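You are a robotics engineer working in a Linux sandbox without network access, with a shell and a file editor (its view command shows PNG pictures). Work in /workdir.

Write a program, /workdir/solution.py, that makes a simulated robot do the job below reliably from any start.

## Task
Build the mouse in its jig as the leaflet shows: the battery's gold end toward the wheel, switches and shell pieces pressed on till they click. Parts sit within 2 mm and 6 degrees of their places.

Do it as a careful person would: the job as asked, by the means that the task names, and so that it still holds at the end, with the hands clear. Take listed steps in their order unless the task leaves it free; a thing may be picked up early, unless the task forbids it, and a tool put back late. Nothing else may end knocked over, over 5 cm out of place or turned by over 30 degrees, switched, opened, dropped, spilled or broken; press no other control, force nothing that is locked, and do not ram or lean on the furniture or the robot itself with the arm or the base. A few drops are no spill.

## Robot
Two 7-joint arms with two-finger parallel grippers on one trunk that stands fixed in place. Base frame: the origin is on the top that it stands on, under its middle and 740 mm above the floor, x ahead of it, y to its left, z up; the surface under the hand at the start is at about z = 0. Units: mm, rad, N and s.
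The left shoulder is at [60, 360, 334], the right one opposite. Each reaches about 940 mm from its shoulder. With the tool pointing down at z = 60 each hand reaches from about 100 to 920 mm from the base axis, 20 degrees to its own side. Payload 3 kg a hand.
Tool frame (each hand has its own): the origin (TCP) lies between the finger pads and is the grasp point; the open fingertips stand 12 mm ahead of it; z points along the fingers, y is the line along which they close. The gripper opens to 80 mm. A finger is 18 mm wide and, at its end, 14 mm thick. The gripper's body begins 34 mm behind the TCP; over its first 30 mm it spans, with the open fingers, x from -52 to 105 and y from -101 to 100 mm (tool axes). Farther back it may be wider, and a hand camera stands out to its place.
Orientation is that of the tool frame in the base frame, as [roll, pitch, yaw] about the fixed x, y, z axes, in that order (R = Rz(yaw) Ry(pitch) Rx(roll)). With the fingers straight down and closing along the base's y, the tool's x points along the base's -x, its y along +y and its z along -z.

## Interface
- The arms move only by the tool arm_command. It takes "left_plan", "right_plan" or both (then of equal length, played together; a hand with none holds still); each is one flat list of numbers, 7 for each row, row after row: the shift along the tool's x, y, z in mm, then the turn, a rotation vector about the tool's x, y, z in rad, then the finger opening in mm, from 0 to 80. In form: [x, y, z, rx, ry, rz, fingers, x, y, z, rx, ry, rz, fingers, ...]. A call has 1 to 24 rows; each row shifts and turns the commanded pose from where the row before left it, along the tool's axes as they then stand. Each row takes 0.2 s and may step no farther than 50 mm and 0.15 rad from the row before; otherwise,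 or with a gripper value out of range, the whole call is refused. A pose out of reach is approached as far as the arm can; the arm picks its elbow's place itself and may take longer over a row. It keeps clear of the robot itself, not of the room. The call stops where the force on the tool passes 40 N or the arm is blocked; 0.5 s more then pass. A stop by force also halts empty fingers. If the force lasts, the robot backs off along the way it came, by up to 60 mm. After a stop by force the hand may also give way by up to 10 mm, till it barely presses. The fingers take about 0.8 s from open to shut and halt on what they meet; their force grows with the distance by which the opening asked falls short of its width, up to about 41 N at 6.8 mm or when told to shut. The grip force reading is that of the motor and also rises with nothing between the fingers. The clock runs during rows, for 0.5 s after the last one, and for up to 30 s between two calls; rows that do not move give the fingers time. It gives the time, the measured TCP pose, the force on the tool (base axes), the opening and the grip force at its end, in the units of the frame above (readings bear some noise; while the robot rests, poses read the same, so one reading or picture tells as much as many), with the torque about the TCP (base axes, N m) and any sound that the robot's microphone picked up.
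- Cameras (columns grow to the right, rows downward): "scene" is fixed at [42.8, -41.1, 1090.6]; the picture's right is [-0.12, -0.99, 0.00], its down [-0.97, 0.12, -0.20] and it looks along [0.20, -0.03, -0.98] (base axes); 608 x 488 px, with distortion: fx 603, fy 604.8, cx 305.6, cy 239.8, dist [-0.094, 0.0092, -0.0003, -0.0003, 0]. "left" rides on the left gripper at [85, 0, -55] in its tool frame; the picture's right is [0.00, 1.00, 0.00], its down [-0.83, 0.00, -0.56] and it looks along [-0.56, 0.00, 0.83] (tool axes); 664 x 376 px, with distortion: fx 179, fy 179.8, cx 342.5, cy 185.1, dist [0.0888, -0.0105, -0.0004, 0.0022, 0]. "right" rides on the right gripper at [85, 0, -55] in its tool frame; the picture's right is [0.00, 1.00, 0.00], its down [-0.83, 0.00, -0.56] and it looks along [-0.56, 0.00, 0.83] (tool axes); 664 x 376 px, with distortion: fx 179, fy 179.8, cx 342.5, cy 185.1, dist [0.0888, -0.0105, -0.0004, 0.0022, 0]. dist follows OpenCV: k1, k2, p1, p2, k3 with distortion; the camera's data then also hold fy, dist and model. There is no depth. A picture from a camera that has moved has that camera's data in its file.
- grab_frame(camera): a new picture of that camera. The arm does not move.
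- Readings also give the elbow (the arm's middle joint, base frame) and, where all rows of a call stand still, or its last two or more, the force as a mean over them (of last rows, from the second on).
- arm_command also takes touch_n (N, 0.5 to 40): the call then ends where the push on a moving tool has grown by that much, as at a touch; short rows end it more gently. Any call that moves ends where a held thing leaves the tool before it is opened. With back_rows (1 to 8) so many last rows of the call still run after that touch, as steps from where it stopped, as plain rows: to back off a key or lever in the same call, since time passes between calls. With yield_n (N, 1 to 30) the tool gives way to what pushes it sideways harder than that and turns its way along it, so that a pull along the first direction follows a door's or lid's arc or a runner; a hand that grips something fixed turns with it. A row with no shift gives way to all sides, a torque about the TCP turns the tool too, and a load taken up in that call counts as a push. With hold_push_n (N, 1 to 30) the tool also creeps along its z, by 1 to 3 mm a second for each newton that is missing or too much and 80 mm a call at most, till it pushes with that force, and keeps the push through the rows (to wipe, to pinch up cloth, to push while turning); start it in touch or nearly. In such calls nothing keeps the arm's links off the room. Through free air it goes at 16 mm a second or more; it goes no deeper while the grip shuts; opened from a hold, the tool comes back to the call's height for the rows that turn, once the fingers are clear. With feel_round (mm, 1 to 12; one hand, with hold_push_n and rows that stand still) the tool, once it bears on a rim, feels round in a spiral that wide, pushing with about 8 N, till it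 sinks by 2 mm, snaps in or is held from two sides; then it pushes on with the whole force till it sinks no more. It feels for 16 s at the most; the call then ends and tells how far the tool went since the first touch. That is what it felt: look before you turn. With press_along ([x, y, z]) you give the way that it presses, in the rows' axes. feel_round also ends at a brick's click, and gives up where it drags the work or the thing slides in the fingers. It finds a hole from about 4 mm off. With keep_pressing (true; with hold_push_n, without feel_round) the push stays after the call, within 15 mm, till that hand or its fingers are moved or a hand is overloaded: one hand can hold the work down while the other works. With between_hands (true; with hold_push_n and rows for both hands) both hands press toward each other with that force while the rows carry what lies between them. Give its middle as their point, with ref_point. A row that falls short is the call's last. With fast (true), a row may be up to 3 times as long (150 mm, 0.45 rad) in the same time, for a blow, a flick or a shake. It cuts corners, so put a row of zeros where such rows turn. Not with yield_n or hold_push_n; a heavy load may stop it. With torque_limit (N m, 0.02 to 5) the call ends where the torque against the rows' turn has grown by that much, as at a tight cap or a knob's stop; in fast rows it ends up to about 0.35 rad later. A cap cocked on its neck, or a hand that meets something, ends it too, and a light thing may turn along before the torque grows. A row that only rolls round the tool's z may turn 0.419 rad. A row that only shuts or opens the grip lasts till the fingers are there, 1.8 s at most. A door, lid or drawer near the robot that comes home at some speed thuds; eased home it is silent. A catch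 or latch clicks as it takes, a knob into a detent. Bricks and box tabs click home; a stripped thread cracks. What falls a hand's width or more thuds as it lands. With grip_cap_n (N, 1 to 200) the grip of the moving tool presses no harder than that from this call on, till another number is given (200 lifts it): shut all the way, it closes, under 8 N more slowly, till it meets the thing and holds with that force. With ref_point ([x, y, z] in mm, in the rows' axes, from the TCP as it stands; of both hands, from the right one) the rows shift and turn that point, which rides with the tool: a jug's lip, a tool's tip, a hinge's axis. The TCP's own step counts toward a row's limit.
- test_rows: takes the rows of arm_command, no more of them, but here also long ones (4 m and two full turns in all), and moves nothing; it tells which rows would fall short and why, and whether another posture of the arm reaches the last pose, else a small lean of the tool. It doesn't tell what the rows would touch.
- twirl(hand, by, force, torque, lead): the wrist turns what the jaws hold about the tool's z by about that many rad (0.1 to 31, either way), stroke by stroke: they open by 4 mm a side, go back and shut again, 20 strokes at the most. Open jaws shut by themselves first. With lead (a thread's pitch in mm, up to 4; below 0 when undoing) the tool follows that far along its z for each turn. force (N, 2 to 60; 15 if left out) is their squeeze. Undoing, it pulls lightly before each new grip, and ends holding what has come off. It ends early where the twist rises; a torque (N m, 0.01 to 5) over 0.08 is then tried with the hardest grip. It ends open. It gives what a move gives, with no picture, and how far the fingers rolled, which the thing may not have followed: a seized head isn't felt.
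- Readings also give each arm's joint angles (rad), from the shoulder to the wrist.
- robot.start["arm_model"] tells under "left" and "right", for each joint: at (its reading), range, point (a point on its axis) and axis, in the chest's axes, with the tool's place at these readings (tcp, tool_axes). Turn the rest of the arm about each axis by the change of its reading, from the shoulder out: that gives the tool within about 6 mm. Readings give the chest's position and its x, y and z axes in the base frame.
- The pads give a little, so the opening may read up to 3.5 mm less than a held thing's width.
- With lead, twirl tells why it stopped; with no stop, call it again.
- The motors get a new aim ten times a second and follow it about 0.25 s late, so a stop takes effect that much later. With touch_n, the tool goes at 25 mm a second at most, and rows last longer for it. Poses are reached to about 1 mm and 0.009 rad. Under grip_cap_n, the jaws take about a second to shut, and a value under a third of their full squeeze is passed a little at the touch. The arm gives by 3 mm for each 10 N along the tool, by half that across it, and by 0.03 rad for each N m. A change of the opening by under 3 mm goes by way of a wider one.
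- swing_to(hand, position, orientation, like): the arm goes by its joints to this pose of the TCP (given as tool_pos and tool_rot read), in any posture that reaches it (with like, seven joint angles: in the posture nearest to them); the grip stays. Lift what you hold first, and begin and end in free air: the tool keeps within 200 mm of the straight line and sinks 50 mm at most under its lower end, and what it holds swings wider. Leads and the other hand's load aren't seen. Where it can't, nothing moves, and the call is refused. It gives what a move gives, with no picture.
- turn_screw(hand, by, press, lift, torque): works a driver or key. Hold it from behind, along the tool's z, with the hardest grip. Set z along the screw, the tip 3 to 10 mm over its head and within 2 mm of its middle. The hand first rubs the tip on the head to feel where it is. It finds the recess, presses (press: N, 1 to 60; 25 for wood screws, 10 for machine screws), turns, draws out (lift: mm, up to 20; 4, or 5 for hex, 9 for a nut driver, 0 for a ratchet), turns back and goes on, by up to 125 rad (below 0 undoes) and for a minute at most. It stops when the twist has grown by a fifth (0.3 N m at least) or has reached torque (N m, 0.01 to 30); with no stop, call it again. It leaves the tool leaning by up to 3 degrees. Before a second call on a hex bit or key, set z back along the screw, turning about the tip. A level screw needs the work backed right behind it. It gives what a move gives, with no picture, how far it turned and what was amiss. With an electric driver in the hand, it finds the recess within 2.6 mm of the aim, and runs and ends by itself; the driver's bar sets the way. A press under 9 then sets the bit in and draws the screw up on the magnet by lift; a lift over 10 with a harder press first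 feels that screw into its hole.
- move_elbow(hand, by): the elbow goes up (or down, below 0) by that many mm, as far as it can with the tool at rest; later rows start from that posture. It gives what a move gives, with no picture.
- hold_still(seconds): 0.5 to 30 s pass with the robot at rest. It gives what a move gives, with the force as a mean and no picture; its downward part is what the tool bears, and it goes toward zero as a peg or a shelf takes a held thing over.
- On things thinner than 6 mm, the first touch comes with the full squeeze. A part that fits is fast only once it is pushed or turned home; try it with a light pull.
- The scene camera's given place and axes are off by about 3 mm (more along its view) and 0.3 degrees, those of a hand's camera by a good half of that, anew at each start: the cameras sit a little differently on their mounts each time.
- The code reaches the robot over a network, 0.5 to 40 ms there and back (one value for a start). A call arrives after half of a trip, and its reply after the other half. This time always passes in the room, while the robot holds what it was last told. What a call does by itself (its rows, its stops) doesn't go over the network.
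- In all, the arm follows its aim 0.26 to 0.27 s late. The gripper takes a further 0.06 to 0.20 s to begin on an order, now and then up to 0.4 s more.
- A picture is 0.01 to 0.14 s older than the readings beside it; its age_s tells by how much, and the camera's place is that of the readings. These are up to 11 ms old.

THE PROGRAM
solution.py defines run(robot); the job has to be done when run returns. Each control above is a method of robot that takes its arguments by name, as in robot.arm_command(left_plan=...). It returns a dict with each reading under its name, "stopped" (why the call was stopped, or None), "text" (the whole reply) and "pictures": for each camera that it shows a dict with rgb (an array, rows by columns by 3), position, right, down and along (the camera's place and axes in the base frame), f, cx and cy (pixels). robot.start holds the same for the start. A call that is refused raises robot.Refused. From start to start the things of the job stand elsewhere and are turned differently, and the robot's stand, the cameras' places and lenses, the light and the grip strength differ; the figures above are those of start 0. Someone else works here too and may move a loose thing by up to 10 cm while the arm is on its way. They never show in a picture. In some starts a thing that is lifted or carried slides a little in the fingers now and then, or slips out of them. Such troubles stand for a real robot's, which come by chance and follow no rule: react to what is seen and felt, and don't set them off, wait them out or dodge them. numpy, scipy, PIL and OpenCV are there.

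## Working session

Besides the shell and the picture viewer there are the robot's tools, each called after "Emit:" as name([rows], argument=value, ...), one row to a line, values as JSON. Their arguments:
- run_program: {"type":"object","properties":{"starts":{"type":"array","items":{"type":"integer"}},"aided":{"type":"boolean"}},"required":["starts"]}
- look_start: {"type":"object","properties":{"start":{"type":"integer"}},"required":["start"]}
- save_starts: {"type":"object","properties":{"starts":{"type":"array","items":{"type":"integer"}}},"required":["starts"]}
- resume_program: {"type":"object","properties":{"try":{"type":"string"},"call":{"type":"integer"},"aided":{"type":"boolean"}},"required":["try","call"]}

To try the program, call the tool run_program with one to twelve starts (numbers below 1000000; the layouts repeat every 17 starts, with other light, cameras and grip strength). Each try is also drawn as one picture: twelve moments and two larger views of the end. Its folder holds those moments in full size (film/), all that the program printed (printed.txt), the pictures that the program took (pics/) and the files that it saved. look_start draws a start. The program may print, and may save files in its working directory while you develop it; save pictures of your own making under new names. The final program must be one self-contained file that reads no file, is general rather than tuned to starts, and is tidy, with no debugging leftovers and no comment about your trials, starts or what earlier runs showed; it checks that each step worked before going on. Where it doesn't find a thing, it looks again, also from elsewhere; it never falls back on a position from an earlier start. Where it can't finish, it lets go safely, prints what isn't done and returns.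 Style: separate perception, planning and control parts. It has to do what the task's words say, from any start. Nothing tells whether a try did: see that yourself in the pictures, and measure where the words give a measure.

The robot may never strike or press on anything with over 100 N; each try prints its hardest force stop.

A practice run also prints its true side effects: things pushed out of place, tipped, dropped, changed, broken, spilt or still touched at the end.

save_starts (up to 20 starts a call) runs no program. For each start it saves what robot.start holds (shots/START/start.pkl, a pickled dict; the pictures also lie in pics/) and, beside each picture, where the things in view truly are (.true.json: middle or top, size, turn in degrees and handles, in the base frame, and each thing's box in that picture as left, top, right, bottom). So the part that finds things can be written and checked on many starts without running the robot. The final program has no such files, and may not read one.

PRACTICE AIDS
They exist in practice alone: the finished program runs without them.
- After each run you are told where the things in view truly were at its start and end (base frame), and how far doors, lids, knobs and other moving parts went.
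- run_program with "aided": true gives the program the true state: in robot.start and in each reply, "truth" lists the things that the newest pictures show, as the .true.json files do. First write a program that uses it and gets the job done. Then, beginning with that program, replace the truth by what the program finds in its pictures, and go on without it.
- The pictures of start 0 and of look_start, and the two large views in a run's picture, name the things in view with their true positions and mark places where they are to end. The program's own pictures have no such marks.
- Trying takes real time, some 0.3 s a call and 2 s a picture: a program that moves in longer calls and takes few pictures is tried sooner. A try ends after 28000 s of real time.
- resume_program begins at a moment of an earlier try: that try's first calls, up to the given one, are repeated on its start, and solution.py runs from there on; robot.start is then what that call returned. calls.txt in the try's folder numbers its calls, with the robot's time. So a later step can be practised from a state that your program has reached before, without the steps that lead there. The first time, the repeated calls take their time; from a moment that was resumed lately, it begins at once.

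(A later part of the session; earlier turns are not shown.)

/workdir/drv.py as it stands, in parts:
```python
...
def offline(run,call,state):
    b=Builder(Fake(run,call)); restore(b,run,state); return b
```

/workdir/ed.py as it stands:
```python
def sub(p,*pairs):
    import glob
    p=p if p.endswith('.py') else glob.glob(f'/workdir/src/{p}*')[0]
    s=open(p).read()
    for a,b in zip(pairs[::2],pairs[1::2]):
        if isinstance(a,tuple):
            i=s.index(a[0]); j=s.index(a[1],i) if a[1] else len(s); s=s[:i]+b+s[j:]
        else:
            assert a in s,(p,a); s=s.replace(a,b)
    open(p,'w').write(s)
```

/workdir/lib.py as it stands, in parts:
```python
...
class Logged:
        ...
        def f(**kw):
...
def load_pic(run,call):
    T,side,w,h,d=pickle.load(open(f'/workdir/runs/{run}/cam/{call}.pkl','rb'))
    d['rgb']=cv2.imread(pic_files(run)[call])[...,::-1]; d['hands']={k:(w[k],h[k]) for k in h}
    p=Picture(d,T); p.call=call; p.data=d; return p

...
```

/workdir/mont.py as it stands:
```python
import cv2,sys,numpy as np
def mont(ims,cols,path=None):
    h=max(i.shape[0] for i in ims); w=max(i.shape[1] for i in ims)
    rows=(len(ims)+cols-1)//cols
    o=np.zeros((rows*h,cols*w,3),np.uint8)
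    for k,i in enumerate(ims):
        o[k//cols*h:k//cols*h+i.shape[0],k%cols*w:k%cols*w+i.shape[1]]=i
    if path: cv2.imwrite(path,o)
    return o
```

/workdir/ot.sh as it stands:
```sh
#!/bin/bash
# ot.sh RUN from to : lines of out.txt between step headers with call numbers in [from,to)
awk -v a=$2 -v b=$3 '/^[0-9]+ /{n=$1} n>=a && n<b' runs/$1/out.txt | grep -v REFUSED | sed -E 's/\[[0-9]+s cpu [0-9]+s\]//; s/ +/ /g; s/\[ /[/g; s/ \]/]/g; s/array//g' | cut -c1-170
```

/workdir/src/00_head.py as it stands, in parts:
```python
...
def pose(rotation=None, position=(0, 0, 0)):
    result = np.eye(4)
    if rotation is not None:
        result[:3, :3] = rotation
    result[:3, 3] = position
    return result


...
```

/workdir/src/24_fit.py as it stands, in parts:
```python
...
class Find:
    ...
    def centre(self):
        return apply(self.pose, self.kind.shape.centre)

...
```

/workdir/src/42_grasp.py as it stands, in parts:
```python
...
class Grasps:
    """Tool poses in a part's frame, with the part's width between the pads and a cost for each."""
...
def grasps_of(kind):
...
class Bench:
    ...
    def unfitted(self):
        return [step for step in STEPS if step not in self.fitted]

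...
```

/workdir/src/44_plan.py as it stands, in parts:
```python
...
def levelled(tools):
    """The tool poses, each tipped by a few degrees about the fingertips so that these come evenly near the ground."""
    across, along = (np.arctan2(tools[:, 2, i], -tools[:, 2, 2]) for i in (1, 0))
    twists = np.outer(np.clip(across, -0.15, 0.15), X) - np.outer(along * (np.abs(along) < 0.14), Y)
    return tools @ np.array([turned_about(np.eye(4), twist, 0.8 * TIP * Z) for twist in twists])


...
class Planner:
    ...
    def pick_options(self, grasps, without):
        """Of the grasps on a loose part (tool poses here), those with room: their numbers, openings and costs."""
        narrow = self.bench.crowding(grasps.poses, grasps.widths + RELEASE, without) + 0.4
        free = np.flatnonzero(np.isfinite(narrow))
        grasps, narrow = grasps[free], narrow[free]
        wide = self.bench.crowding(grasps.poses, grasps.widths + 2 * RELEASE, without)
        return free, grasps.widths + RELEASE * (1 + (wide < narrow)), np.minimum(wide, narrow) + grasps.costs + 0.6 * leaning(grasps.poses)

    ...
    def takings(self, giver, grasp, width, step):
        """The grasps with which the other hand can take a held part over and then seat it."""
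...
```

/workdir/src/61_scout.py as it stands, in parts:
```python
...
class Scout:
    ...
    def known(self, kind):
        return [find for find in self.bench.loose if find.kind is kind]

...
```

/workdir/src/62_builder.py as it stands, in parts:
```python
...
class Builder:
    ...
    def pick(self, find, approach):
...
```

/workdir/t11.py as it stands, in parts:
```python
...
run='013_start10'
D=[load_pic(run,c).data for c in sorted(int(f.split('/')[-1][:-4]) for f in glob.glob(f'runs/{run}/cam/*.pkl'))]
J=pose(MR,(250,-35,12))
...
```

```bash
cd /workdir && ./ot.sh 032_start64 600 900 | tail -60; echo;  ./ot.sh 032_start60 520 900 | tail -70
```

```text
 review 701 [3.99 3.68 0.13] [-0. 0. -7.3] -0.45
 examined 708 [230. 55. 25.] 649 2 False ('left button', ([230.2, 53.2, 20.4]), 0.94)
 again 0.76 0.09 cost 15.0
 grasp left [-0.41 0.37 0.22] [0.2 0. -0.] width 53.9 of 56.0 [0.5 -0.4 -0.2] 0
!! 726 the left arm stopped in a swing: stopped (left hand): the held thing left the tool; the commanded pose is now the measured one 
726 left button 
 held 3 [-2.06 -0.23 -3.85] [-0.6 -1.6 0.5] -46 -0.45 0.9
 laid 746 [390. 25. 18.] [0.46 -0.37 -2.3] [-0.1 0. 0.1] [0.67 -0.29 -0.69]
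 examined 762 [312. -3. 25.] 379 3 True ('left button', ([311.5, -9. , 23.7]), 0.64)
 again 0.9 1.33 cost 0.7
 grasp left [0.32 -0.26 -0.33] [0.1 0.1 -0.1] width 57.1 of 57.9 [-0.2 -0.7 0.] 0
 laid 773 [390. 25. 23.] [0.29 0.14 -2.11] [0.3 0.1 -0.1] [0.88 -0.47 0.02]
 examined 780 [390. 25. 23.] 1096 2 False ('left button', ([391.1, 21.5, 20.]), 0.98)
 again 0.73 0.18 cost 5.2
 grasp left [0.28 0.25 -0.04] [0. 0. -0.1] width 36.9 of 37.3 [0.5 -0.3 0.2] 1.2
 held 3 [-0.08 0.74 0.22] [-7.3 0.5 0.9] 79 0.62 36.9
 held 2 [-0.05 0.02 -0.] [-2.1 0.6 -0.1] 76 0.58 36.9
 grasp right [0.27 0.17 0.07] [0.1 -0.1 -0.2] width 54.2 of 56.0 [-1.2 0.1 -0.2] 0
Traceback (most recent call last):
 File "/workdir/src/62_builder.py", line 242, in persist
 return job()
 File "/workdir/src/62_builder.py", line 210, in fit
 self.seat(step, self.fetch(step))
 ~~~~~~~~~~^^^^^^
 File "/workdir/src/62_builder.py", line 143, in fetch
 self.inspect(arm)
 ~~~~~~~~~~~~^^^^^
 File "/workdir/src/62_builder.py", line 84, in inspect
 self.meet(*needed(self.planner.inspection(arm, cameras), "it cannot be shown to the other hand"))
 ~~~~~~~~~^^^^^^^^^^^^^^^^^^^^^^^^^^^^^^^^^^^^^^^^^^^^^^^^^^^^^^^^^^^^^^^^^^^^^^^^^^^^^^^^^^^^^^^^
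 File "/workdir/src/62_builder.py", line 76, in meet
 hold.arm.swing(hold.postures[-1], hold.path[-1])
 ~~~~~~~~~~~~~~^^^^^^^^^^^^^^^^^^^^^^^^^^^^^^^^^^
 File "/workdir/src/60_arm.py", line 138, in swing
 self.swing_straight(via, self.kin.forward(via)[0][0])
 ~~~~~~~~~~~~~~~~~~~^^^^^^^^^^^^^^^^^^^^^^^^^^^^^^^^^^
 File "/workdir/src/60_arm.py", line 129, in swing_straight
 raise Setback(f"the {self.side} arm stopped in a swing: {reply['stopped']}")
lib.Setback: the right arm stopped in a swing: stopped (right hand): the held thing left the tool; the commanded pose is now the measured one

During handling of the above exception, another exception occurred:

Traceback (most recent call last):
 File "solution.py", line 5, in run
 try: lib.run(Logged(robot))
 ~~~~~~~^^^^^^^^^^^^^^^
 File "/workdir/src/62_builder.py", line 271, in run
 builder.build()
 ~~~~~~~~~~~~~^^
 File "/workdir/src/62_builder.py", line 253, in build
 self.persist(functools.partial(self.fit, step), 10)
 ~~~~~~~~~~~~^^^^^^^^^^^^^^^^^^^^^^^^^^^^^^^^^^^^^^^
 File "/workdir/src/62_builder.py", line 244, in persist
 print('!!', LOG.n, reason, LOG.setback())
 ~~~~~~~~~~~^^
 File "/workdir/lib.py", line 20, in setback
 if s.setbacks>6: raise KeyError("dev setbacks")
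 ^^^^^^^^^^^^^^^^^^^^^^^^^^^^^^
KeyError: 'dev setbacks'
827 

 examined 758 [208. -265. 25.] 537 2 False ('right button', ([205.3, -268.8, 20.3]), 0.8)
 again 0.82 0.31 cost 6.6
 grasp left [0.04 -0.27 -0.18] [0.1 -0.1 0.] width 36.9 of 37.4 [0.4 0.5 -0.2] 1.2
 held 3 [-0.35 -1.71 0.37] [8.1 -0.2 -1.4] 26 0.24 36.9
Traceback (most recent call last):
 File "/workdir/src/60_arm.py", line 118, in swing_straight
 reply = self.call("swing_to", hand=self.side, position=target[:3, 3].tolist(), like=joints.tolist(),
 File "/workdir/src/60_arm.py", line 62, in call
 reply = getattr(self.robot, control)(**arguments)
 File "/workdir/lib.py", line 26, in f
 try: r=getattr(s._r,name)(**kw)
 ~~~~~~~~~~~~~~~~~~^^^^^^
Refused: it found no way there; nothing moved

During handling of the above exception, another exception occurred:

Traceback (most recent call last):
 File "/workdir/src/62_builder.py", line 242, in persist
 return job()
 File "/workdir/src/62_builder.py", line 210, in fit
 self.seat(step, self.fetch(step))
 ~~~~~~~~~~^^^^^^
 File "/workdir/src/62_builder.py", line 150, in fetch
 arm, doubtful = self.pass_on(*meeting), True
 ~~~~~~~~~~~~^^^^^^^^^^
 File "/workdir/src/62_builder.py", line 92, in pass_on
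 self.meet(give, take, 2)
 ~~~~~~~~~^^^^^^^^^^^^^^^
 File "/workdir/src/62_builder.py", line 77, in meet
 visit.arm.follow(visit, stages)
 ~~~~~~~~~~~~~~~~^^^^^^^^^^^^^^^
 File "/workdir/src/60_arm.py", line 148, in follow
 self.swing(approach.postures[0], approach.path[0])
 ~~~~~~~~~~^^^^^^^^^^^^^^^^^^^^^^^^^^^^^^^^^^^^^^^^
 File "/workdir/src/60_arm.py", line 139, in swing
 self.swing_straight(joints, target)
 ~~~~~~~~~~~~~~~~~~~^^^^^^^^^^^^^^^^
 File "/workdir/src/60_arm.py", line 123, in swing_straight
 self.travel(*self.kin.forward(between)[0], target, rest=1)
 ~~~~~~~~~~~^^^^^^^^^^^^^^^^^^^^^^^^^^^^^^^^^^^^^^^^^^^^^^^
 File "/workdir/src/60_arm.py", line 105, in travel
 raise Setback(f"the {self.side} arm stopped on its way: {stopped}")
lib.Setback: the right arm stopped on its way: out of reach

During handling of the above exception, another exception occurred:

Traceback (most recent call last):
 File "solution.py", line 5, in run
 try: lib.run(Logged(robot))
 ~~~~~~~^^^^^^^^^^^^^^^
 File "/workdir/src/62_builder.py", line 271, in run
 builder.build()
 ~~~~~~~~~~~~~^^
 File "/workdir/src/62_builder.py", line 253, in build
 self.persist(functools.partial(self.fit, step), 10)
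 ~~~~~~~~~~~~^^^^^^^^^^^^^^^^^^^^^^^^^^^^^^^^^^^^^^^
 File "/workdir/src/62_builder.py", line 244, in persist
 print('!!', LOG.n, reason, LOG.setback())
 ~~~~~~~~~~~^^
 File "/workdir/lib.py", line 20, in setback
 if s.setbacks>6: raise KeyError("dev setbacks")
 ^^^^^^^^^^^^^^^^^^^^^^^^^^^^^^
KeyError: 'dev setbacks'
784 
```

```bash
cd /workdir && sed -i 's#runs/$1/out.txt | grep -v REFUSED#runs/$1/out.txt | sed "/^Traceback/,\\$d" | grep -v REFUSED#' ot.sh && cat ot.sh && ./ot.sh 032_start59 779 900; echo; ./ot.sh 032_start63 540 646 ; echo;  ./ot.sh 032_start64 600 700 | head -40; echo;  ./ot.sh 032_start60 520 900 | tail -60
```

```text
#!/bin/bash
# ot.sh RUN from to : lines of out.txt between step headers with call numbers in [from,to)
awk -v a=$2 -v b=$3 '/^[0-9]+ /{n=$1} n>=a && n<b' runs/$1/out.txt | sed "/^Traceback/,\$d" | grep -v REFUSED | sed -E 's/\[[0-9]+s cpu [0-9]+s\]//; s/ +/ /g; s/\[ /[/g; s/ \]/]/g; s/array//g' | cut -c1-170
779 left button 
 again 1.12 0.61 cost 14.6
 grasp left [0.32 0.23 0.07] [0. -0.2 0.1] width 46.5 of 56.0 [-0.5 -0.5 -0.1] 0
!! 790 the fingers missed it 
790 left button 
 review 797 [-2.47 3.83 0.11] [-0.3 -0.2 0.1] 0.9
 again 0.83 0.23 cost 15.2
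 grasp right [-0.31 0.06 0.03] [0.1 0. 0.] width 49.8 of 55.1 [-0.6 -1.4 -0.6] 0.3

548 left button 
 again 0.72 0.31 cost 5.6
 grasp left [-0.01 -0.34 0.08] [0.2 0. -0.] width 37.0 of 37.3 [0.2 -0.3 -0.1] 1.2
 held 3 [-0.76 0.96 0.18] [-6.8 -2. 0.6] 32 0.24 36.6
 held 2 [0.11 -0.07 0.13] [-2.2 0.8 -0.3] 87 0.71 37.1
 grasp right [0.02 0.07 -0.38] [0.1 -0. 0.] width 54.2 of 56.0 [0.5 0.3 -0.1] 0
 held 3 [0.18 -0.36 0.35] [-0.9 -0.9 1.] 121 0.83 54.2
!! 600 it slipped out of the fingers 
600 left button 
 examined 610 [286. -90. 25.] 936 2 False ('left button', ([283. , -87.7, 21.9]), 1.11)
 again 1.06 0.45 cost 15.1
 grasp left [0.36 0.06 2.73] [-0.1 0. 0.2] width 51.5 of 56.0 [-1.3 0.8 6.8] 0
!! 620 the fingers missed it 
620 left button 
 review 626 [1.27 -1.43 -0.09] [-0.1 -0.1 -10.3] 0.35
 examined 637 [286. -92. 25.] 879 3 False ('left button', ([283.8, -87.8, 22.9]), 0.79)
 again 0.66 0.22 cost 15.9
 grasp left [0.51 0.09 0.85] [0. 0.1 -0.] width 44.4 of 55.1 [-0.3 -0.1 3.5] 0
!! 646 the fingers missed it 

652 left button 
!! 654 it slipped out of the fingers 
654 left button 
 examined 662 [251. 24. 25.] 496 2 False ('left button', ([231.6, 20.3, 20.1]), 0.98)
 review 668 [-0.11 -0.12 -0.09] [-0.1 0. -0.] 0.86
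 again 1.06 0.14 cost 14.8
 grasp right [0.33 -0.58 0.15] [-0.1 0.2 -0.] width 46.7 of 56.0 [-0.3 -0.6 0.5] 0.3
!! 680 the fingers missed it 
680 left button 
 review 686 [2.14 2.24 0.15] [-0.1 -0.1 -6.] 0.94
 again 0.62 0.69 cost 15.3
 grasp left [-0.25 -3.06 1.53] [-0.4 -0.3 -0.5] width 18.9 of 55.1 [-0.6 -3.5 -0.6] 0
!! 695 the fingers missed it 
695 left button 
 review 701 [3.99 3.68 0.13] [-0. 0. -7.3] -0.45
 examined 708 [230. 55. 25.] 649 2 False ('left button', ([230.2, 53.2, 20.4]), 0.94)
 again 0.76 0.09 cost 15.0
 grasp left [-0.41 0.37 0.22] [0.2 0. -0.] width 53.9 of 56.0 [0.5 -0.4 -0.2] 0
!! 726 the left arm stopped in a swing: stopped (left hand): the held thing left the tool; the commanded pose is now the measured one 

543 left button 
 review 549 [0.28 -0.2 0.04] [-0.3 0.3 0.3] 0.84
 again 0.93 0.38 cost 4.8
 grasp left [-0.73 -0.14 0.21] [-0.1 0.1 0.1] width 37.1 of 37.3 [0. -0.2 -0.1] 1.2
!! 562 the left arm stopped in a swing: stopped (left hand): the held thing left the tool; the commanded pose is now the measured one 
562 left button 
 held 3 [2.35 0.1 -2.99] [0.2 6.3 0.1] -39 -0.38 0.3
 laid 580 [410. 4. 20.] [0.12 -0.77 -3.51] [-0. 0.2 0.1] [0.8 -0.03 -0.6]
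 examined 587 [410. 4. 20.] 1168 2 False ('left button', ([389.1, 26.8, 20.4]), 0.97)
 review 593 [0.11 0.21 -0.05] [0.3 -0.1 -0.1] 0.96
 again 0.5 0.06 cost 4.7
 grasp left [-0.04 -0.53 -0.11] [-0. -0. 0.1] width 36.8 of 37.3 [0.5 -0.7 0.] 1.2
 held 3 [-0.25 -0.56 0.98] [6.6 -0.2 -0.1] 36 0.3 36.8
!! 618 it slipped out of the fingers 
618 left button 
 examined 625 [353. -130. 25.] 1066 2 False ('left button', ([354.9, -130.5, 20.2]), 0.87)
 again 0.75 0.17 cost 4.5
 grasp left [-0.47 -0.08 -0.1] [-0.3 -0. 0.1] width 37.4 of 37.3 [0.2 -0.5 0.3] 1.1
 held 3 [0.03 -0.53 1.41] [5. -1.4 1.1] -3 -0.02 37.4
 laid 653 [410. 5. 19.] [-0.12 0.08 -1.39] [0. -0. -0.] [0.83 -0.18 -0.52]
 examined 660 [410. 5. 19.] 982 2 False ('left button', ([410.4, 4. , 20.]), 0.74)
 again 0.53 0.49 cost 4.7
 grasp left [0.77 -0.18 -0.3] [-0.1 0. -0.] width 36.9 of 37.3 [-0.1 0.8 -0.5] 1.0
 held 3 [0.12 -0.09 0.05] [-5.2 1.5 0.7] 23 0.18 36.9
 held 2 [-0.67 0.75 0.08] [-4.1 -1.9 0.7] 22 0.18 36.9
 grasp right [-0.36 0.08 -0.3] [-0.1 -0. -0.2] width 54.5 of 56.0 [-0.3 0.2 0.4] 0
 held 3 [0.25 0.02 0.24] [0.3 -1.2 -0.1] 82 0.53 54.5
 hover 713 right [-23.37 33.45 18.99] [171.6 -34.1 24.3]
 held 1 [-0.39 -0.08 -0.95] [0.5 -2.2 -0.4] 45 0.35 54.5
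 poke [0.13 0.26 5.06] False 54.5
 base 723 [0.63 0.01 -0.02] [-0. -0. -1.1] 1.51 placed [0.9 1.82 2.48] [4.2 -1.4 -2.3] 0.67 true [-1.8 0.6 -2.3] yaw -91.0 tilt 2
 press [0.17 0.54 1.32] [0. 0.2 0.2] True [-27.21 26.37 45.61]
 base 732 [0.83 0.47 -0.02] [-0. -0. -0.8] 1.52 placed [0.28 0.5 2.75] [3.4 0.2 0.1] 0.74 true [-0.8 1. -2.6] yaw -90.0 tilt 0
 still battery 0.94 [-0.02 -0.03 0.27] [-0. -0. 0.1]
 still weight 1.16 [-0.19 -0.78 -0.03] [-0.2 0.1 -0.]
 still weight 1.07 [0.23 0.4 0.14] [-1.2 -0.5 0.1]
732 right button 
 again 0.96 0.13 cost 16.6
 grasp right [0.34 -0.49 0.59] [0.3 -0.1 0.1] width 44.8 of 55.1 [-0.5 0.4 4.] 0
!! 742 the fingers missed it 
742 right button 
 review 749 [1.06 1.78 -0.4] [-0.1 0.1 -10.3] 0.18
 examined 758 [208. -265. 25.] 537 2 False ('right button', ([205.3, -268.8, 20.3]), 0.8)
 again 0.82 0.31 cost 6.6
 grasp left [0.04 -0.27 -0.18] [0.1 -0.1 0.] width 36.9 of 37.4 [0.4 0.5 -0.2] 1.2
 held 3 [-0.35 -1.71 0.37] [8.1 -0.2 -1.4] 26 0.24 36.9
```

```bash
cd /workdir && for r in runs/030* runs/032*; do echo == $r; sed "/^Traceback/,\$d" $r/out.txt | awk '/^[0-9]+ /{n=$3} n=="button"' | awk '/^[0-9]+ /{printf "\n%s %s:", $1,$2} /again/{printf " c%s",$NF} /grasp/{match($0,/width [0-9.]+ of [0-9.]+/); printf " [%s %s]", substr($2,1,1), substr($0,RSTART+6,RLENGTH-6)} /held/{printf " q%s",$(NF-1)} /laid/{printf " LAID"} /poke/{printf " p"} /press/{printf " PRESS"} /^!!/{printf " !!%s %s %s %s",$3,$4,$5,$NF}' ; echo; done 2>/dev/null | grep -v '^$'
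```

```text
== runs/030_start41
== runs/030_start42
540 left: c3.8 [l 9.0 of 10.0] q0.5 q0.65 [r 54.1 of 56.0] q0.68 q0.1 p p p PRESS
626 right: c3.7 [l 8.8 of 10.0] q0.55 q0.61 [r 54.2 of 56.0] q0.49 q0.16 !!it slid in fingers
682 right: q0.44 q0.29 p PRESS
== runs/030_start43
== runs/030_start44
== runs/030_start45
== runs/030_start46
== runs/030_start47
== runs/030_start48
599 left: c3.7 [r 8.7 of 10.0] q0.29 LAID c3.6 [r 9.0 of 10.0] q0.55 q0.55 [l 54.3 of 56.0] q0.59 q0.51 p p PRESS
704 right: c3.6 [r 9.2 of 10.0] q0.55 q0.71 [l 54.1 of 56.0] q0.92 q0.27 p PRESS
== runs/032_start58
876 left: c4.7 [l 37.0 of 37.3] q0.56 q0.45 [r 54.5 of 56.0] q0.6 q0.93 p PRESS
950 right: c4.6 [r 36.9 of 37.4] q0.4 q0.7 [l 54.5 of 56.0] q0.74 q0.98 p PRESS
== runs/032_start59
779 left: c14.6 [l 46.5 of 56.0] !!the fingers missed it
790 left: c15.2 [r 49.8 of 55.1]
== runs/032_start60
543 left: c4.8 [l 37.1 of 37.3] qmeasured !!the left arm one
562 left: q-0.38 LAID c4.7 [l 36.8 of 37.3] q0.3 !!it slipped out fingers
618 left: c4.5 [l 37.4 of 37.3] q-0.02 LAID c4.7 [l 36.9 of 37.3] q0.18 q0.18 [r 54.5 of 56.0] q0.53 q0.35 p PRESS
732 right: c16.6 [r 44.8 of 55.1] !!the fingers missed it
742 right: c6.6 [l 36.9 of 37.4] q0.24
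== runs/032_start61
== runs/032_start63
548 left: c5.6 [l 37.0 of 37.3] q0.24 q0.71 [r 54.2 of 56.0] q0.83 !!it slipped out fingers
600 left: c15.1 [l 51.5 of 56.0] !!the fingers missed it
620 left: c15.9 [l 44.4 of 55.1] !!the fingers missed it
646 left: c15.9 [r 50.7 of 56.0] !!the fingers missed it
668 left: c16.3 [r 48.5 of 55.1]
== runs/032_start64
599 left: c5.0 [r 37.1 of 37.3] q0.41 q0.43 [l 54.3 of 56.0] q0.8 qmeasured !!the left arm one
652 left: !!it slipped out fingers
654 left: c14.8 [r 46.7 of 56.0] !!the fingers missed it
680 left: c15.3 [l 18.9 of 55.1] !!the fingers missed it
695 left: c15.0 [l 53.9 of 56.0] qmeasured !!the left arm one
726 left: q-0.45 LAID c0.7 [l 57.1 of 57.9] LAID c5.2 [l 36.9 of 37.3] q0.62 q0.58 [r 54.2 of 56.0]
== runs/032_start65
553 left: c4.7 [l 36.9 of 37.3] q0.22 q0.81 [r 54.6 of 56.0] q0.86 q0.51 p PRESS
628 right: c4.9 [r 37.5 of 37.4] q0.61 q0.56 [l 54.5 of 56.0] q0.8 q0.91 p
== runs/032_start66
```

```bash
cd /workdir && cat fv.py avg.py; ls runs/032_start60/fit | sed -n '/^06[6-9]/,/^074/p' | tr '\n' ' '
```

```text
import sys,glob,cv2
from mont import mont
run=glob.glob(f'/workdir/runs/{sys.argv[1]}*')[0]; a,b=int(sys.argv[2]),int(sys.argv[3])
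T=[]
for f in sorted(glob.glob(run+'/fit/*')):
    if a<=int(f.split('/')[-1][:4])<=b:
        im=cv2.imread(f); T+=[im[:,i:i+300] for i in range(0,im.shape[1],300)]
px=int(sys.argv[4]) if len(sys.argv)>4 else 300
mont([cv2.resize(t,(px,px),interpolation=cv2.INTER_AREA) for t in T],min(len(T),1200//px),'/workdir/v/a.jpg'); print(len(T))
from drv import *
import glob,re
def checks(first,last,pat='030'):
    """(picture, base pose, state) of the accepted checks after steps first..last"""
    for d in sorted(glob.glob(f'runs/{pat}_*')):
        run=d.split('/')[-1]; cams=sorted(int(f.split('/')[-1][:-4]) for f in glob.glob(d+'/cam/*')); seen=set()
        for n in sorted(int(re.findall(r'state_(\d+)',f)[0]) for f in glob.glob(d+'/state_*')):
            s=pickle.load(open(f'{d}/state_{n}.pkl','rb')); k=len(s['fitted'])-1
            if first<=k<=last and k not in seen:
                seen.add(k)
                for c in [c for c in cams if c<=n][-2:]: yield load_pic(run,c),s['base'],s
def top(P,x,y,z,half,k=20,cond=lambda d:d[2]>.93):
    u=np.arange(-half*k,half*k)/k; g=np.dstack([*np.meshgrid(x+u,y-u),np.full((len(u),)*2,z)]); A=[]
    for p,B,s in P:
        if cond(unit(apply(inverse(B),p.pose[:3,3])-(x,y,z))):
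            im=p.sample(apply(B,g))[0]; A.append(np.clip(im,0,255))
    im=np.mean(A,0); im=im+1.5*(im-cv2.GaussianBlur(im,(0,0),k*.7)); im=(255*np.clip(im/np.percentile(im,97),0,1)**.7).astype(np.uint8)[...,::-1].copy()
    for v in range(int(y-half)+1,int(y+half)+1):
        r=int((y+half-v)*k); cv2.line(im,(0,r),(8,r),(0,255,255)); 
        if v%2==0: cv2.putText(im,str(v),(10,r+4),0,.4,(0,255,255))
    for v in range(int(x-half)+1,int(x+half)+1):
        r=int((v-x+half)*k); cv2.line(im,(r,0),(r,8),(0,255,255))
        if v%2==0: cv2.putText(im,str(v),(r-6,20),0,.4,(0,255,255))
    print(len(A)); return im
if __name__=='__main__':
    P0=list(checks(0,0)); P=list(checks(1,3))
    mont([top(P,0,18,16,10),top(P,0,18,10.7,10),top(P0+P,0,50,14.1,10),top(P,0,18,16,10,cond=lambda d:d[0]>.5),top(P,0,18,16,10,cond=lambda d:d[0]<-.5),top(P0,0,50,8,10)],3,'v/a.jpg')
def lying_pics(kind,pats=('027','028','029','030')):
    for d in sorted(sum([glob.glob(f'runs/{p}_*') for p in pats],[])):
        run=d.split('/')[-1]; S=sorted(int(re.findall(r'state_(\d+)',f)[0]) for f in glob.glob(d+'/state_*'))
        if run[:3] in('027','028'): F=[p for k,p in pickle.load(open('v/poses.pkl','rb'))[run] if KINDS[k] is kind]; n=9999
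        else:
            n=S[0]; F=[k[1] for k in pickle.load(open(f'{d}/state_{n}.pkl','rb'))['loose'] if KINDS[k[0]] is kind]
        for f in glob.glob(d+'/cam/*'):
            c=int(f.split('/')[-1][:-4])
            if c>n or not F: continue
            T=pickle.load(open(f,'rb'))[0]; loc=apply(inverse(T),apply(F[0],kind.shape.centre))
            if np.linalg.norm(loc)<150 and abs(loc[0]/loc[2])<1.2 and -.8<loc[1]/loc[2]<.15 and loc[2]>0: yield load_pic(run,c),F[0]
def plane(P,origin,u,v,half,cond,k=10,px=400,shape=None):
    t=np.arange(-half*k,half*k+1)/k; a,b=np.meshgrid(t,-t); g=np.asarray(origin)+a[...,None]*u+b[...,None]*v; A=[]
    for p,B in P:
        d=unit(apply(inverse(B),p.pose[:3,3])-origin)
        for m in(1,-1):
          if cond(d*(m,1,1)) and (m==1 or abs(np.cross(u,v)[0])>.9):
            im=np.log(np.clip(p.sample(apply(B,g*(m,1,1)))[0],0,255)+10); im-=.8*cv2.GaussianBlur(im,(0,0),k*2); A.append(im-im.mean((0,1)))
    print(len(A))
    if not A: return np.zeros((px,px,3),np.uint8)
    im=np.mean(A,0); K=px/(2*half); im=cv2.resize(np.uint8(np.clip(128+im/np.abs(im).max()*127,0,255)),(px,px))[...,::-1].copy(); x,y=np.dot(origin,u),np.dot(origin,v)
    for w in range(int(np.ceil(y-half)),int(y+half)+1):
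        r=int((y+half-w)*K); cv2.line(im,(0,r),(8,r),(0,255,255)); w%2 or cv2.putText(im,str(w),(10,r+4),0,.35,(0,255,255))
    for w in range(int(np.ceil(x-half)),int(x+half)+1):
        r=int((w-x+half)*K); cv2.line(im,(r,0),(r,8),(0,255,255)); w%2 or cv2.putText(im,str(w),(r-6,20),0,.35,(0,255,255))
    if shape:
        for q in shape.vertices: cv2.circle(im,(int((q@u-x+half)*K),int((y+half-q@v)*K)),2,(0,0,255),-1)
    return im
def held_pics(name,pat='030'):
    num=lambda s:np.array(re.findall(r'-?\d+\.?\d*',s),float)
    for d in sorted(glob.glob(f'runs/{pat}_*')):
        run=d.split('/')[-1]; cams=sorted(int(f.split('/')[-1][:-4]) for f in glob.glob(d+'/cam/*')); cur=''
        for l in open(d+'/out.txt'):
            m=re.match(r'\d+ ([a-z ]+?)  ',l); cur=m[1] if m else cur
            if cur==name and 'hover' in l:
                v=num(l); side=l.split()[2]; H=inverse(pose(turn(np.radians(v[4:7])),v[1:4]))
                for c in [c for c in cams if c<=v[0]][-3:]:
                    p=load_pic(run,c); yield p,p.hands[side][1]@H
0660_244.jpg 0660_245.jpg 0663_246.jpg 0683_247.jpg 0690_248.jpg 0709_249.jpg 0714_250.jpg 0723_251.jpg 0723_252.jpg 0732_253.jpg 0732_254.jpg 0732_255.jpg 0732_256.jpg 0732_257.jpg 0736_258.jpg 0749_259.jpg 
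```

```bash
cd /workdir && python fv.py 032_start60 663 723 300
```

```text
14
```

View /workdir/v/a.jpg

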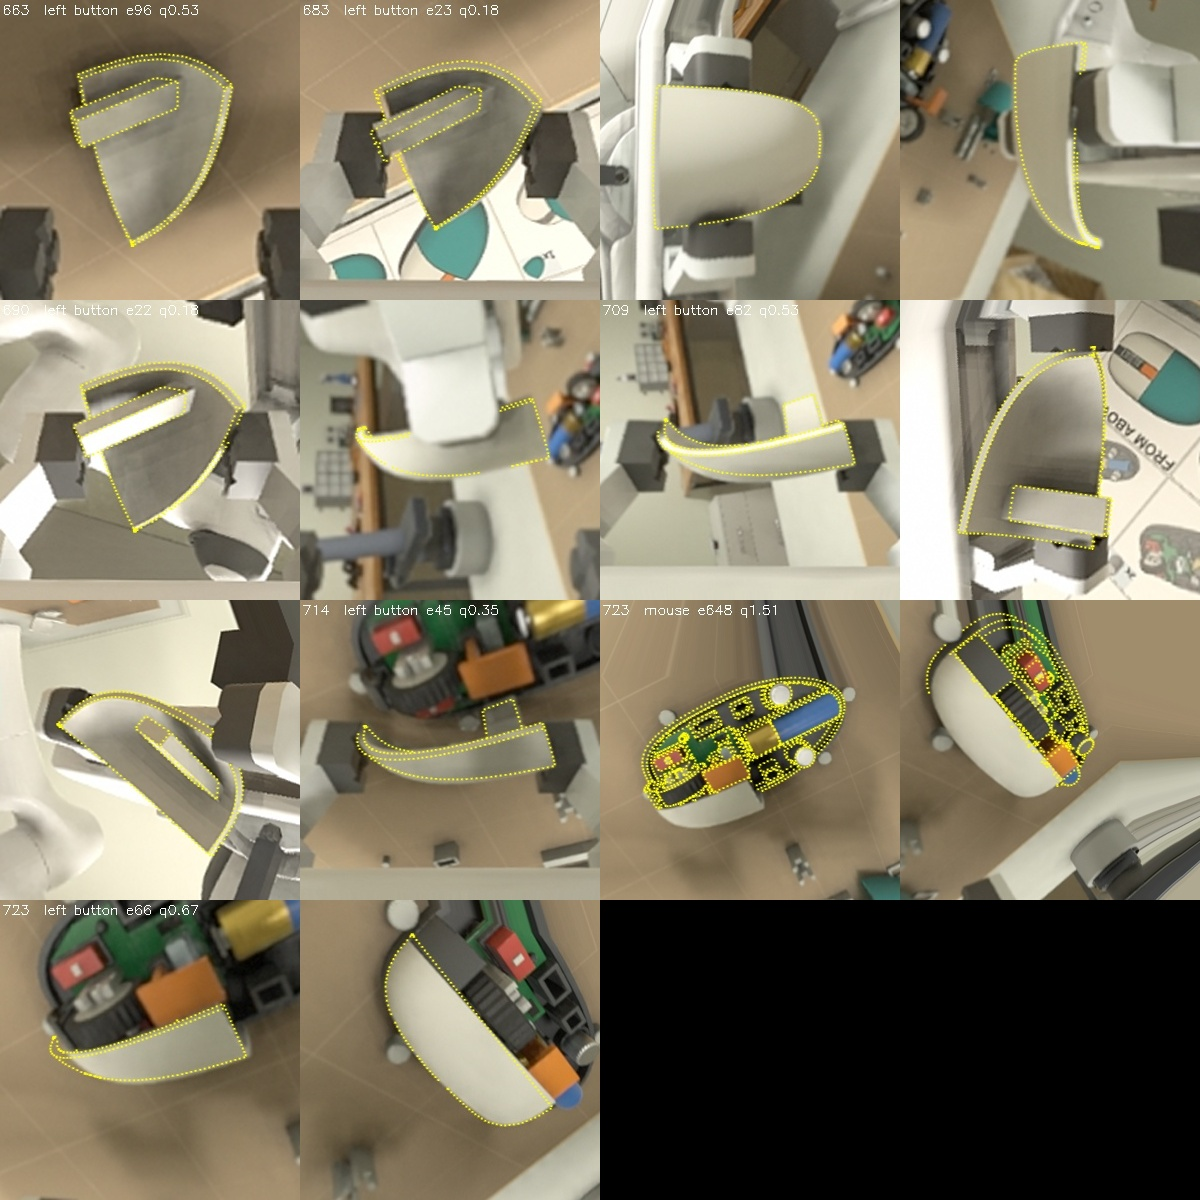

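```bash
cd /workdir && cat > t7.py <<'EOF'
from drv import *
for run,call in(('032_start58',876),('032_start59',779),('032_start60',732),('032_start63',548)):
    b=offline(run,call,call); step=b.bench.unfitted()[0]; find=b.scout.known(step.kind)[-1]; P=b.planner
    grasps=grasps_of(find.kind); tools=find.pose@grasps.poses
    print(run,step.kind.name,find.centre.round(),find.pose[2,:3], [(w.round(1),(grasps.widths==w).sum()) for w in np.unique(grasps.widths)])
    down=np.flatnonzero((tools[:,2,2]<-.5)&(grasps.widths<12))
    opt=Grasps(levelled(tools[down]),grasps.widths[down],grasps.costs[down]); free,op,c=P.pick_options(opt,[find])
    print(len(down),len(free))
    for k in np.argsort(c)[:10]:
        i=down[free[k]]; print(' ',grasps.poses[i][:3,3].round(1),grasps.poses[i][:3,2].round(2),'down',tools[i,2,2].round(2),'cost',grasps.costs[i].round(2),c[k].round(2),[P.takings(a,grasps.poses[i],grasps.widths[i],step).costs.min().round(1) for a in b.arms])
    a=P.pick(find,step); print(a.cost,a.width)
EOF
python t7.py
```

```text
032_start58 left button [464.  53.  20.] [ 0.94 -0.14 -0.3 ] [(np.float64(37.3), np.int64(376)), (np.float64(55.1), np.int64(476)), (np.float64(56.0), np.int64(552))]Traceback (most recent call last):
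  File "/workdir/t7.py", line 7, in <module>
    opt=Grasps(levelled(tools[down]),grasps.widths[down],grasps.costs[down]); free,op,c=P.pick_options(opt,[find])
               ~~~~~~~~^^^^^^^^^^^^^
  File "/workdir/src/44_plan.py", line 39, in levelled
    return tools @ np.array([turned_about(np.eye(4), twist, 0.8 * TIP * Z) for twist in twists])
           ~~~~~~^~~~~~~~~~~~~~~~~~~~~~~~~~~~~~~~~~~~~~~~~~~~~~~~~~~~~~~~~~~~~~~~~~~~~~~~~~~~~~~
ValueError: matmul: Input operand 1 has a mismatch in its core dimension 0, with gufunc signature (n?,k),(k,m?)->(n?,m?) (size 0 is different from 4)
```

```bash
cd /workdir && cat > e.py <<'EOF'
from ed import sub
sub('15',('    holds = [((19.5, 14.5, 9)','    mirror = np'),'''    holds = [((18.8, 14.5, 10), 10 * Y, 0), ((19.4, 14.5, 7.5), 10 * Y, 0), ((16, 22, 22.5), (21.9, 0, -28.9), 2.5),
             ((16, 30.5, 13), (-21, 51, 0), 0), ((17, 30.5, 13), (-13, 53, 0), 0.2)]
''')
sub('44','for twist in twists])','for twist in twists]).reshape(-1, 4, 4)')
sub('20','CREAM: (0.015, 0.015, -0.25, 9)','CREAM: (0.015, 0.015, -0.6, 9)')
EOF
python e.py; python t7.py
```

```text
032_start58 left button [464.  53.  20.] [ 0.94 -0.14 -0.3 ] [(np.float64(10.0), np.int64(8)), (np.float64(37.3), np.int64(376)), (np.float64(55.1), np.int64(476)), (np.float64(56.0), np.int64(552))]
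8 8
  [-9.5 14.5  7.5] [-0.97  0.    0.26] down -0.99 cost 0.43 0.44 [np.float64(1.0), np.float64(1.3)]
  [-9.5 14.5  7.5] [-0.97  0.    0.26] down -0.99 cost 0.43 0.47 [np.float64(1.2), np.float64(0.9)]
  [-10.1  14.5   5. ] [-0.97  0.    0.26] down -0.99 cost 0.47 0.47 [np.float64(1.0), np.float64(1.0)]
  [-10.1  14.5   5. ] [-0.97  0.    0.26] down -0.99 cost 0.47 0.49 [np.float64(1.2), np.float64(0.9)]
  [-11.   14.5   2.2] [-0.97  0.    0.26] down -0.99 cost 0.73 0.73 [np.float64(1.0), np.float64(1.0)]
  [-11.   14.5   2.2] [-0.97  0.    0.26] down -0.99 cost 0.73 0.74 [np.float64(1.2), np.float64(1.0)]
  [-11.6  14.5  -0.3] [-0.97  0.    0.26] down -0.99 cost 0.79 0.79 [np.float64(1.0), np.float64(1.0)]
  [-11.6  14.5  -0.3] [-0.97  0.    0.26] down -0.99 cost 0.79 0.8 [np.float64(1.2), np.float64(1.0)]
3.4748376546715503 10.0
032_start59 left button [ 421. -236.   20.] [ 0.96 -0.15 -0.22] [(np.float64(10.0), np.int64(8)), (np.float64(37.3), np.int64(376)), (np.float64(55.1), np.int64(476)), (np.float64(56.0), np.int64(552))]
8 8
  [-9.5 14.5  7.5] [-0.97  0.    0.26] down -0.99 cost 0.43 0.43 [np.float64(1.2), np.float64(0.9)]
  [-9.5 14.5  7.5] [-0.97  0.    0.26] down -0.99 cost 0.43 0.43 [np.float64(1.0), np.float64(1.3)]
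  [-10.1  14.5   5. ] [-0.97  0.    0.26] down -0.99 cost 0.47 0.47 [np.float64(1.0), np.float64(1.0)]
  [-10.1  14.5   5. ] [-0.97  0.    0.26] down -0.99 cost 0.47 0.47 [np.float64(1.2), np.float64(0.9)]
  [-11.   14.5   2.2] [-0.97  0.    0.26] down -0.99 cost 0.73 0.73 [np.float64(1.0), np.float64(1.0)]
  [-11.   14.5   2.2] [-0.97  0.    0.26] down -0.99 cost 0.73 0.73 [np.float64(1.2), np.float64(1.0)]
  [-11.6  14.5  -0.3] [-0.97  0.    0.26] down -0.99 cost 0.79 0.79 [np.float64(1.2), np.float64(1.0)]
  [-11.6  14.5  -0.3] [-0.97  0.    0.26] down -0.99 cost 0.79 0.79 [np.float64(1.0), np.float64(1.0)]
3.735344938756209 10.0
032_start60 right button [ 204. -271.   20.] [-0.94 -0.15 -0.3 ] [(np.float64(10.0), np.int64(8)), (np.float64(37.4), np.int64(402)), (np.float64(55.1), np.int64(484)), (np.float64(56.0), np.int64(552))]
8 8
  [10.1 14.5  5. ] [0.97 0.   0.26] down -0.99 cost 0.48 0.62 [np.float64(1.0), np.float64(1.1)]
  [10.1 14.5  5. ] [0.97 0.   0.26] down -0.99 cost 0.48 0.62 [np.float64(1.1), np.float64(0.9)]
  [ 9.5 14.5  7.5] [0.97 0.   0.26] down -0.99 cost 0.43 0.67 [np.float64(1.0), np.float64(1.1)]
  [ 9.5 14.5  7.5] [0.97 0.   0.26] down -0.99 cost 0.43 0.67 [np.float64(1.2), np.float64(0.9)]
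  [11.  14.5  2.2] [0.97 0.   0.26] down -0.99 cost 0.73 0.8 [np.float64(1.0), np.float64(1.1)]
  [11.  14.5  2.2] [0.97 0.   0.26] down -0.99 cost 0.73 0.8 [np.float64(1.0), np.float64(0.9)]
  [11.6 14.5 -0.3] [0.97 0.   0.26] down -0.99 cost 0.78 0.83 [np.float64(1.0), np.float64(0.9)]
  [11.6 14.5 -0.3] [0.97 0.   0.26] down -0.99 cost 0.78 0.83 [np.float64(1.0), np.float64(1.1)]
16.6246489576495 55.06753518163981
032_start63 left button [486. 120.  20.] [ 0.94 -0.16 -0.29] [(np.float64(10.0), np.int64(8)), (np.float64(37.3), np.int64(376)), (np.float64(55.1), np.int64(476)), (np.float64(56.0), np.int64(552))]
8 8
  [-9.5 14.5  7.5] [-0.97  0.    0.26] down -0.99 cost 0.43 0.43 [np.float64(1.0), np.float64(1.3)]
  [-10.1  14.5   5. ] [-0.97  0.    0.26] down -0.99 cost 0.47 0.47 [np.float64(1.0), np.float64(1.0)]
  [-11.   14.5   2.2] [-0.97  0.    0.26] down -0.99 cost 0.73 0.73 [np.float64(1.0), np.float64(1.0)]
  [-11.6  14.5  -0.3] [-0.97  0.    0.26] down -0.99 cost 0.79 0.79 [np.float64(1.0), np.float64(1.0)]
  [-10.1  14.5   5. ] [-0.97  0.    0.26] down -0.99 cost 0.47 0.9 [np.float64(1.2), np.float64(0.9)]
  [-11.6  14.5  -0.3] [-0.97  0.    0.26] down -0.99 cost 0.79 0.94 [np.float64(1.2), np.float64(1.0)]
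  [-11.   14.5   2.2] [-0.97  0.    0.26] down -0.99 cost 0.73 0.97 [np.float64(1.2), np.float64(1.0)]
  [-9.5 14.5  7.5] [-0.97  0.    0.26] down -0.99 cost 0.43 1.15 [np.float64(1.2), np.float64(1.0)]
3.5567936081454588 10.0
```

```bash
cd /workdir && ./ot.sh 032_start66 0 900 | head -60 | cut -c1-130
```

```text
 calibrated left 46 [250.08 -35.04 12.] [-0. 0. -90.] [-1.16 -2.27 -2.75] [-0.4 0.1 0.1]
 calibrated right 40 [249.99 -35.11 12.01] [-0. 0. -90.] [-1.26 -1.52 -4.12] [-0.3 0.3 -0.2]
 examined 51 [417. 11. 22.] 551 2 False ('battery', ([422.6, 11.5, 19.2]), 0.98)
 examined 51 [417. 11. 22.] 99 2 False ('switch', ([408.9, 46.9, 16.7]), 0.98)
 examined 57 [394. -75. 17.] 200 2 False ('lens', ([393.8, -76.2, 19.5]), 1.03)
 examined 63 [410. -134. 23.] 852 2 False ('circuit board', ([407.5, -145.2, 21.3]), 0.79)
 examined 70 [163. -29. 19.] 192 2 False ('speed key', ([156.4, -28.4, 15.6]), 1.02)
 examined 70 [163. -29. 19.] 9 2 False None
 examined 79 [96. -94. 5.] 41 3 True None
 examined 88 [285. -89. 17.] 430 3 True None
 examined 97 [370. 36. 17.] 153 3 True None
 examined 106 [379. 130. 29.] 724 3 True None
 examined 112 [23. -82. 4.] 62 2 False ('switch', ([21.9, -81.2, 4.]), 0.82)
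 examined 121 [327. 175. 16.] 1771 3 True None
 examined 130 [69. -99. 4.] 52 3 True None
 examined 139 [255. -102. 16.] 405 3 True None
 examined 148 [334. -241. 17.] 92 3 True ('weight', ([339.9, -233. , 18.1]), 0.7)
 examined 157 [341. 209. 16.] 2191 3 True None
 examined 165 [145. 35. 16.] 37 3 True ('weight', ([140.8, 27.2, 18.2]), 0.71)
 examined 165 [145. 35. 16.] 18 3 False None
 examined 212 [374. 138. 16.] 649 3 True None
 examined 224 [238. -101. 16.] 303 3 True None
 examined 235 [120. -115. 4.] 31 2 False None
 examined 244 [264. -78. 16.] 514 3 True None
 examined 256 [440. 357. 19.] 78 3 True None
 examined 262 [444. 338. 19.] 17 2 False None
279 lens 
 again -0.29 0.06 cost 1.8
!! 284 it is no longer where it was seen 
284 lens 
 review 289 [0.36 0.3 -0.19] [-0.1 -0.1 0.9] -0.22
 examined 299 [394. -76. 17.] 200 3 True None
 examined 310 [370. 35. 17.] 152 3 True None
 examined 319 [278. -103. 25.] 583 3 True None
 examined 328 [341. 142. 29.] 1032 3 True None
 examined 337 [378. 130. 29.] 760 3 True None
 examined 349 [394. -76. 17.] 199 3 True None
 examined 360 [264. -106. 25.] 568 3 True None
 examined 402 [370. 36. 17.] 157 3 True None
 examined 411 [358. 170. 29.] 1741 3 True None
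 examined 420 [333. 161. 16.] 1566 3 True None
 examined 429 [285. -91. 19.] 330 3 True None
 examined 438 [362. 141. 16.] 569 3 True None
 examined 447 [75. -89. 4.] 48 3 True None
 examined 456 [86. -115. 4.] 45 3 True None
 examined 468 [369. 217. 16.] 1994 3 True None
 examined 477 [107. -82. 4.] 41 3 True None
 examined 483 [156. -43. 19.] 8 2 False None
 examined 492 [143. 3. 4.] 7 2 False None
 examined 498 [140. -118. 16.] 7 2 False None
 examined 510 [61. -99. 4.] 158 3 True None
 examined 525 [240. -90. 16.] 571 3 True None
 examined 534 [380. 139. 16.] 1060 3 True None
 examined 549 [263. -87. 16.] 457 3 True None
 examined 581 [358. 169. 29.] 1796 3 True None
 examined 590 [371. 38. 17.] 131 3 True None
 examined 619 [398. -82. 25.] 199 3 True ('weight', ([394. , -75.9, 14.7]), 0.73)
 examined 639 [89. -114. 5.] 15 2 False None
 !! the left arm finds no free way [[1.56 0.39 -0.06 2.36 -1.05 -0. -2.39]]
 examined 691 [289. -96. 25.] 640 3 True None
```

```bash
cd /workdir && cat > t8.py <<'EOF'
from drv import *
import glob
run='032_start66'
C=sorted(int(f.split('/')[-1][:-4]) for f in glob.glob(f'runs/{run}/cam/*')); T=[]
for c in [c for c in C if 40<c<125 or 278<c<292]:
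    p=load_pic(run,c); print(c,p.data['side'],p.cast)
    if c in C[20:60:5]or c>278: 
        im=cv2.resize(np.uint8(p.rgb[...,::-1]),(400,226)); cv2.putText(im,f"{c} {p.data['side']}",(3,15),0,.5,(0,0,255)); T.append(im)
mont(T[:12],3,'v/a.jpg')
EOF
python t8.py
```

```text
42 right [4.78 0.05 0.15]
44 right [4.67 0.06 0.16]
46 right [4.88 0.05 0.15]
48 right [4.63 0.06 0.16]
51 right [4.66 0.05 0.15]
54 right [4.83 0.05 0.15]
57 right [4.76 0.06 0.15]
60 right [4.77 0.06 0.16]
63 right [4.76 0.06 0.15]
67 left [4.94 0.05 0.13]
70 left [ 4.76 -0.04  0.02]
73 left [4.8  0.03 0.1 ]
76 left [ 4.89 -0.05 -0.01]
79 left [ 4.95 -0.07 -0.02]
82 left [ 5.   -0.03  0.01]
85 left [ 4.87 -0.01  0.01]
88 left [ 5.06 -0.02  0.01]
91 left [4.64 0.01 0.09]
94 left [ 4.9  -0.03  0.01]
97 left [ 4.89 -0.03  0.  ]
100 left [ 4.89 -0.02  0.02]
103 left [ 4.89 -0.04 -0.  ]
106 left [4.83 0.01 0.06]
109 left [4.83 0.02 0.09]
112 left [ 4.9  -0.08 -0.02]
115 left [4.65 0.03 0.1 ]
118 left [ 5.04 -0.03  0.01]
121 left [ 4.97 -0.03  0.01]
124 left [4.87 0.03 0.09]
279 left [ 5.02 -0.07 -0.02]
283 left [ 5.01 -0.03 -0.  ]
286 left [ 4.95 -0.03 -0.01]
289 left [4.37 0.02 0.09]
291 left [4.64 0.04 0.11]
```

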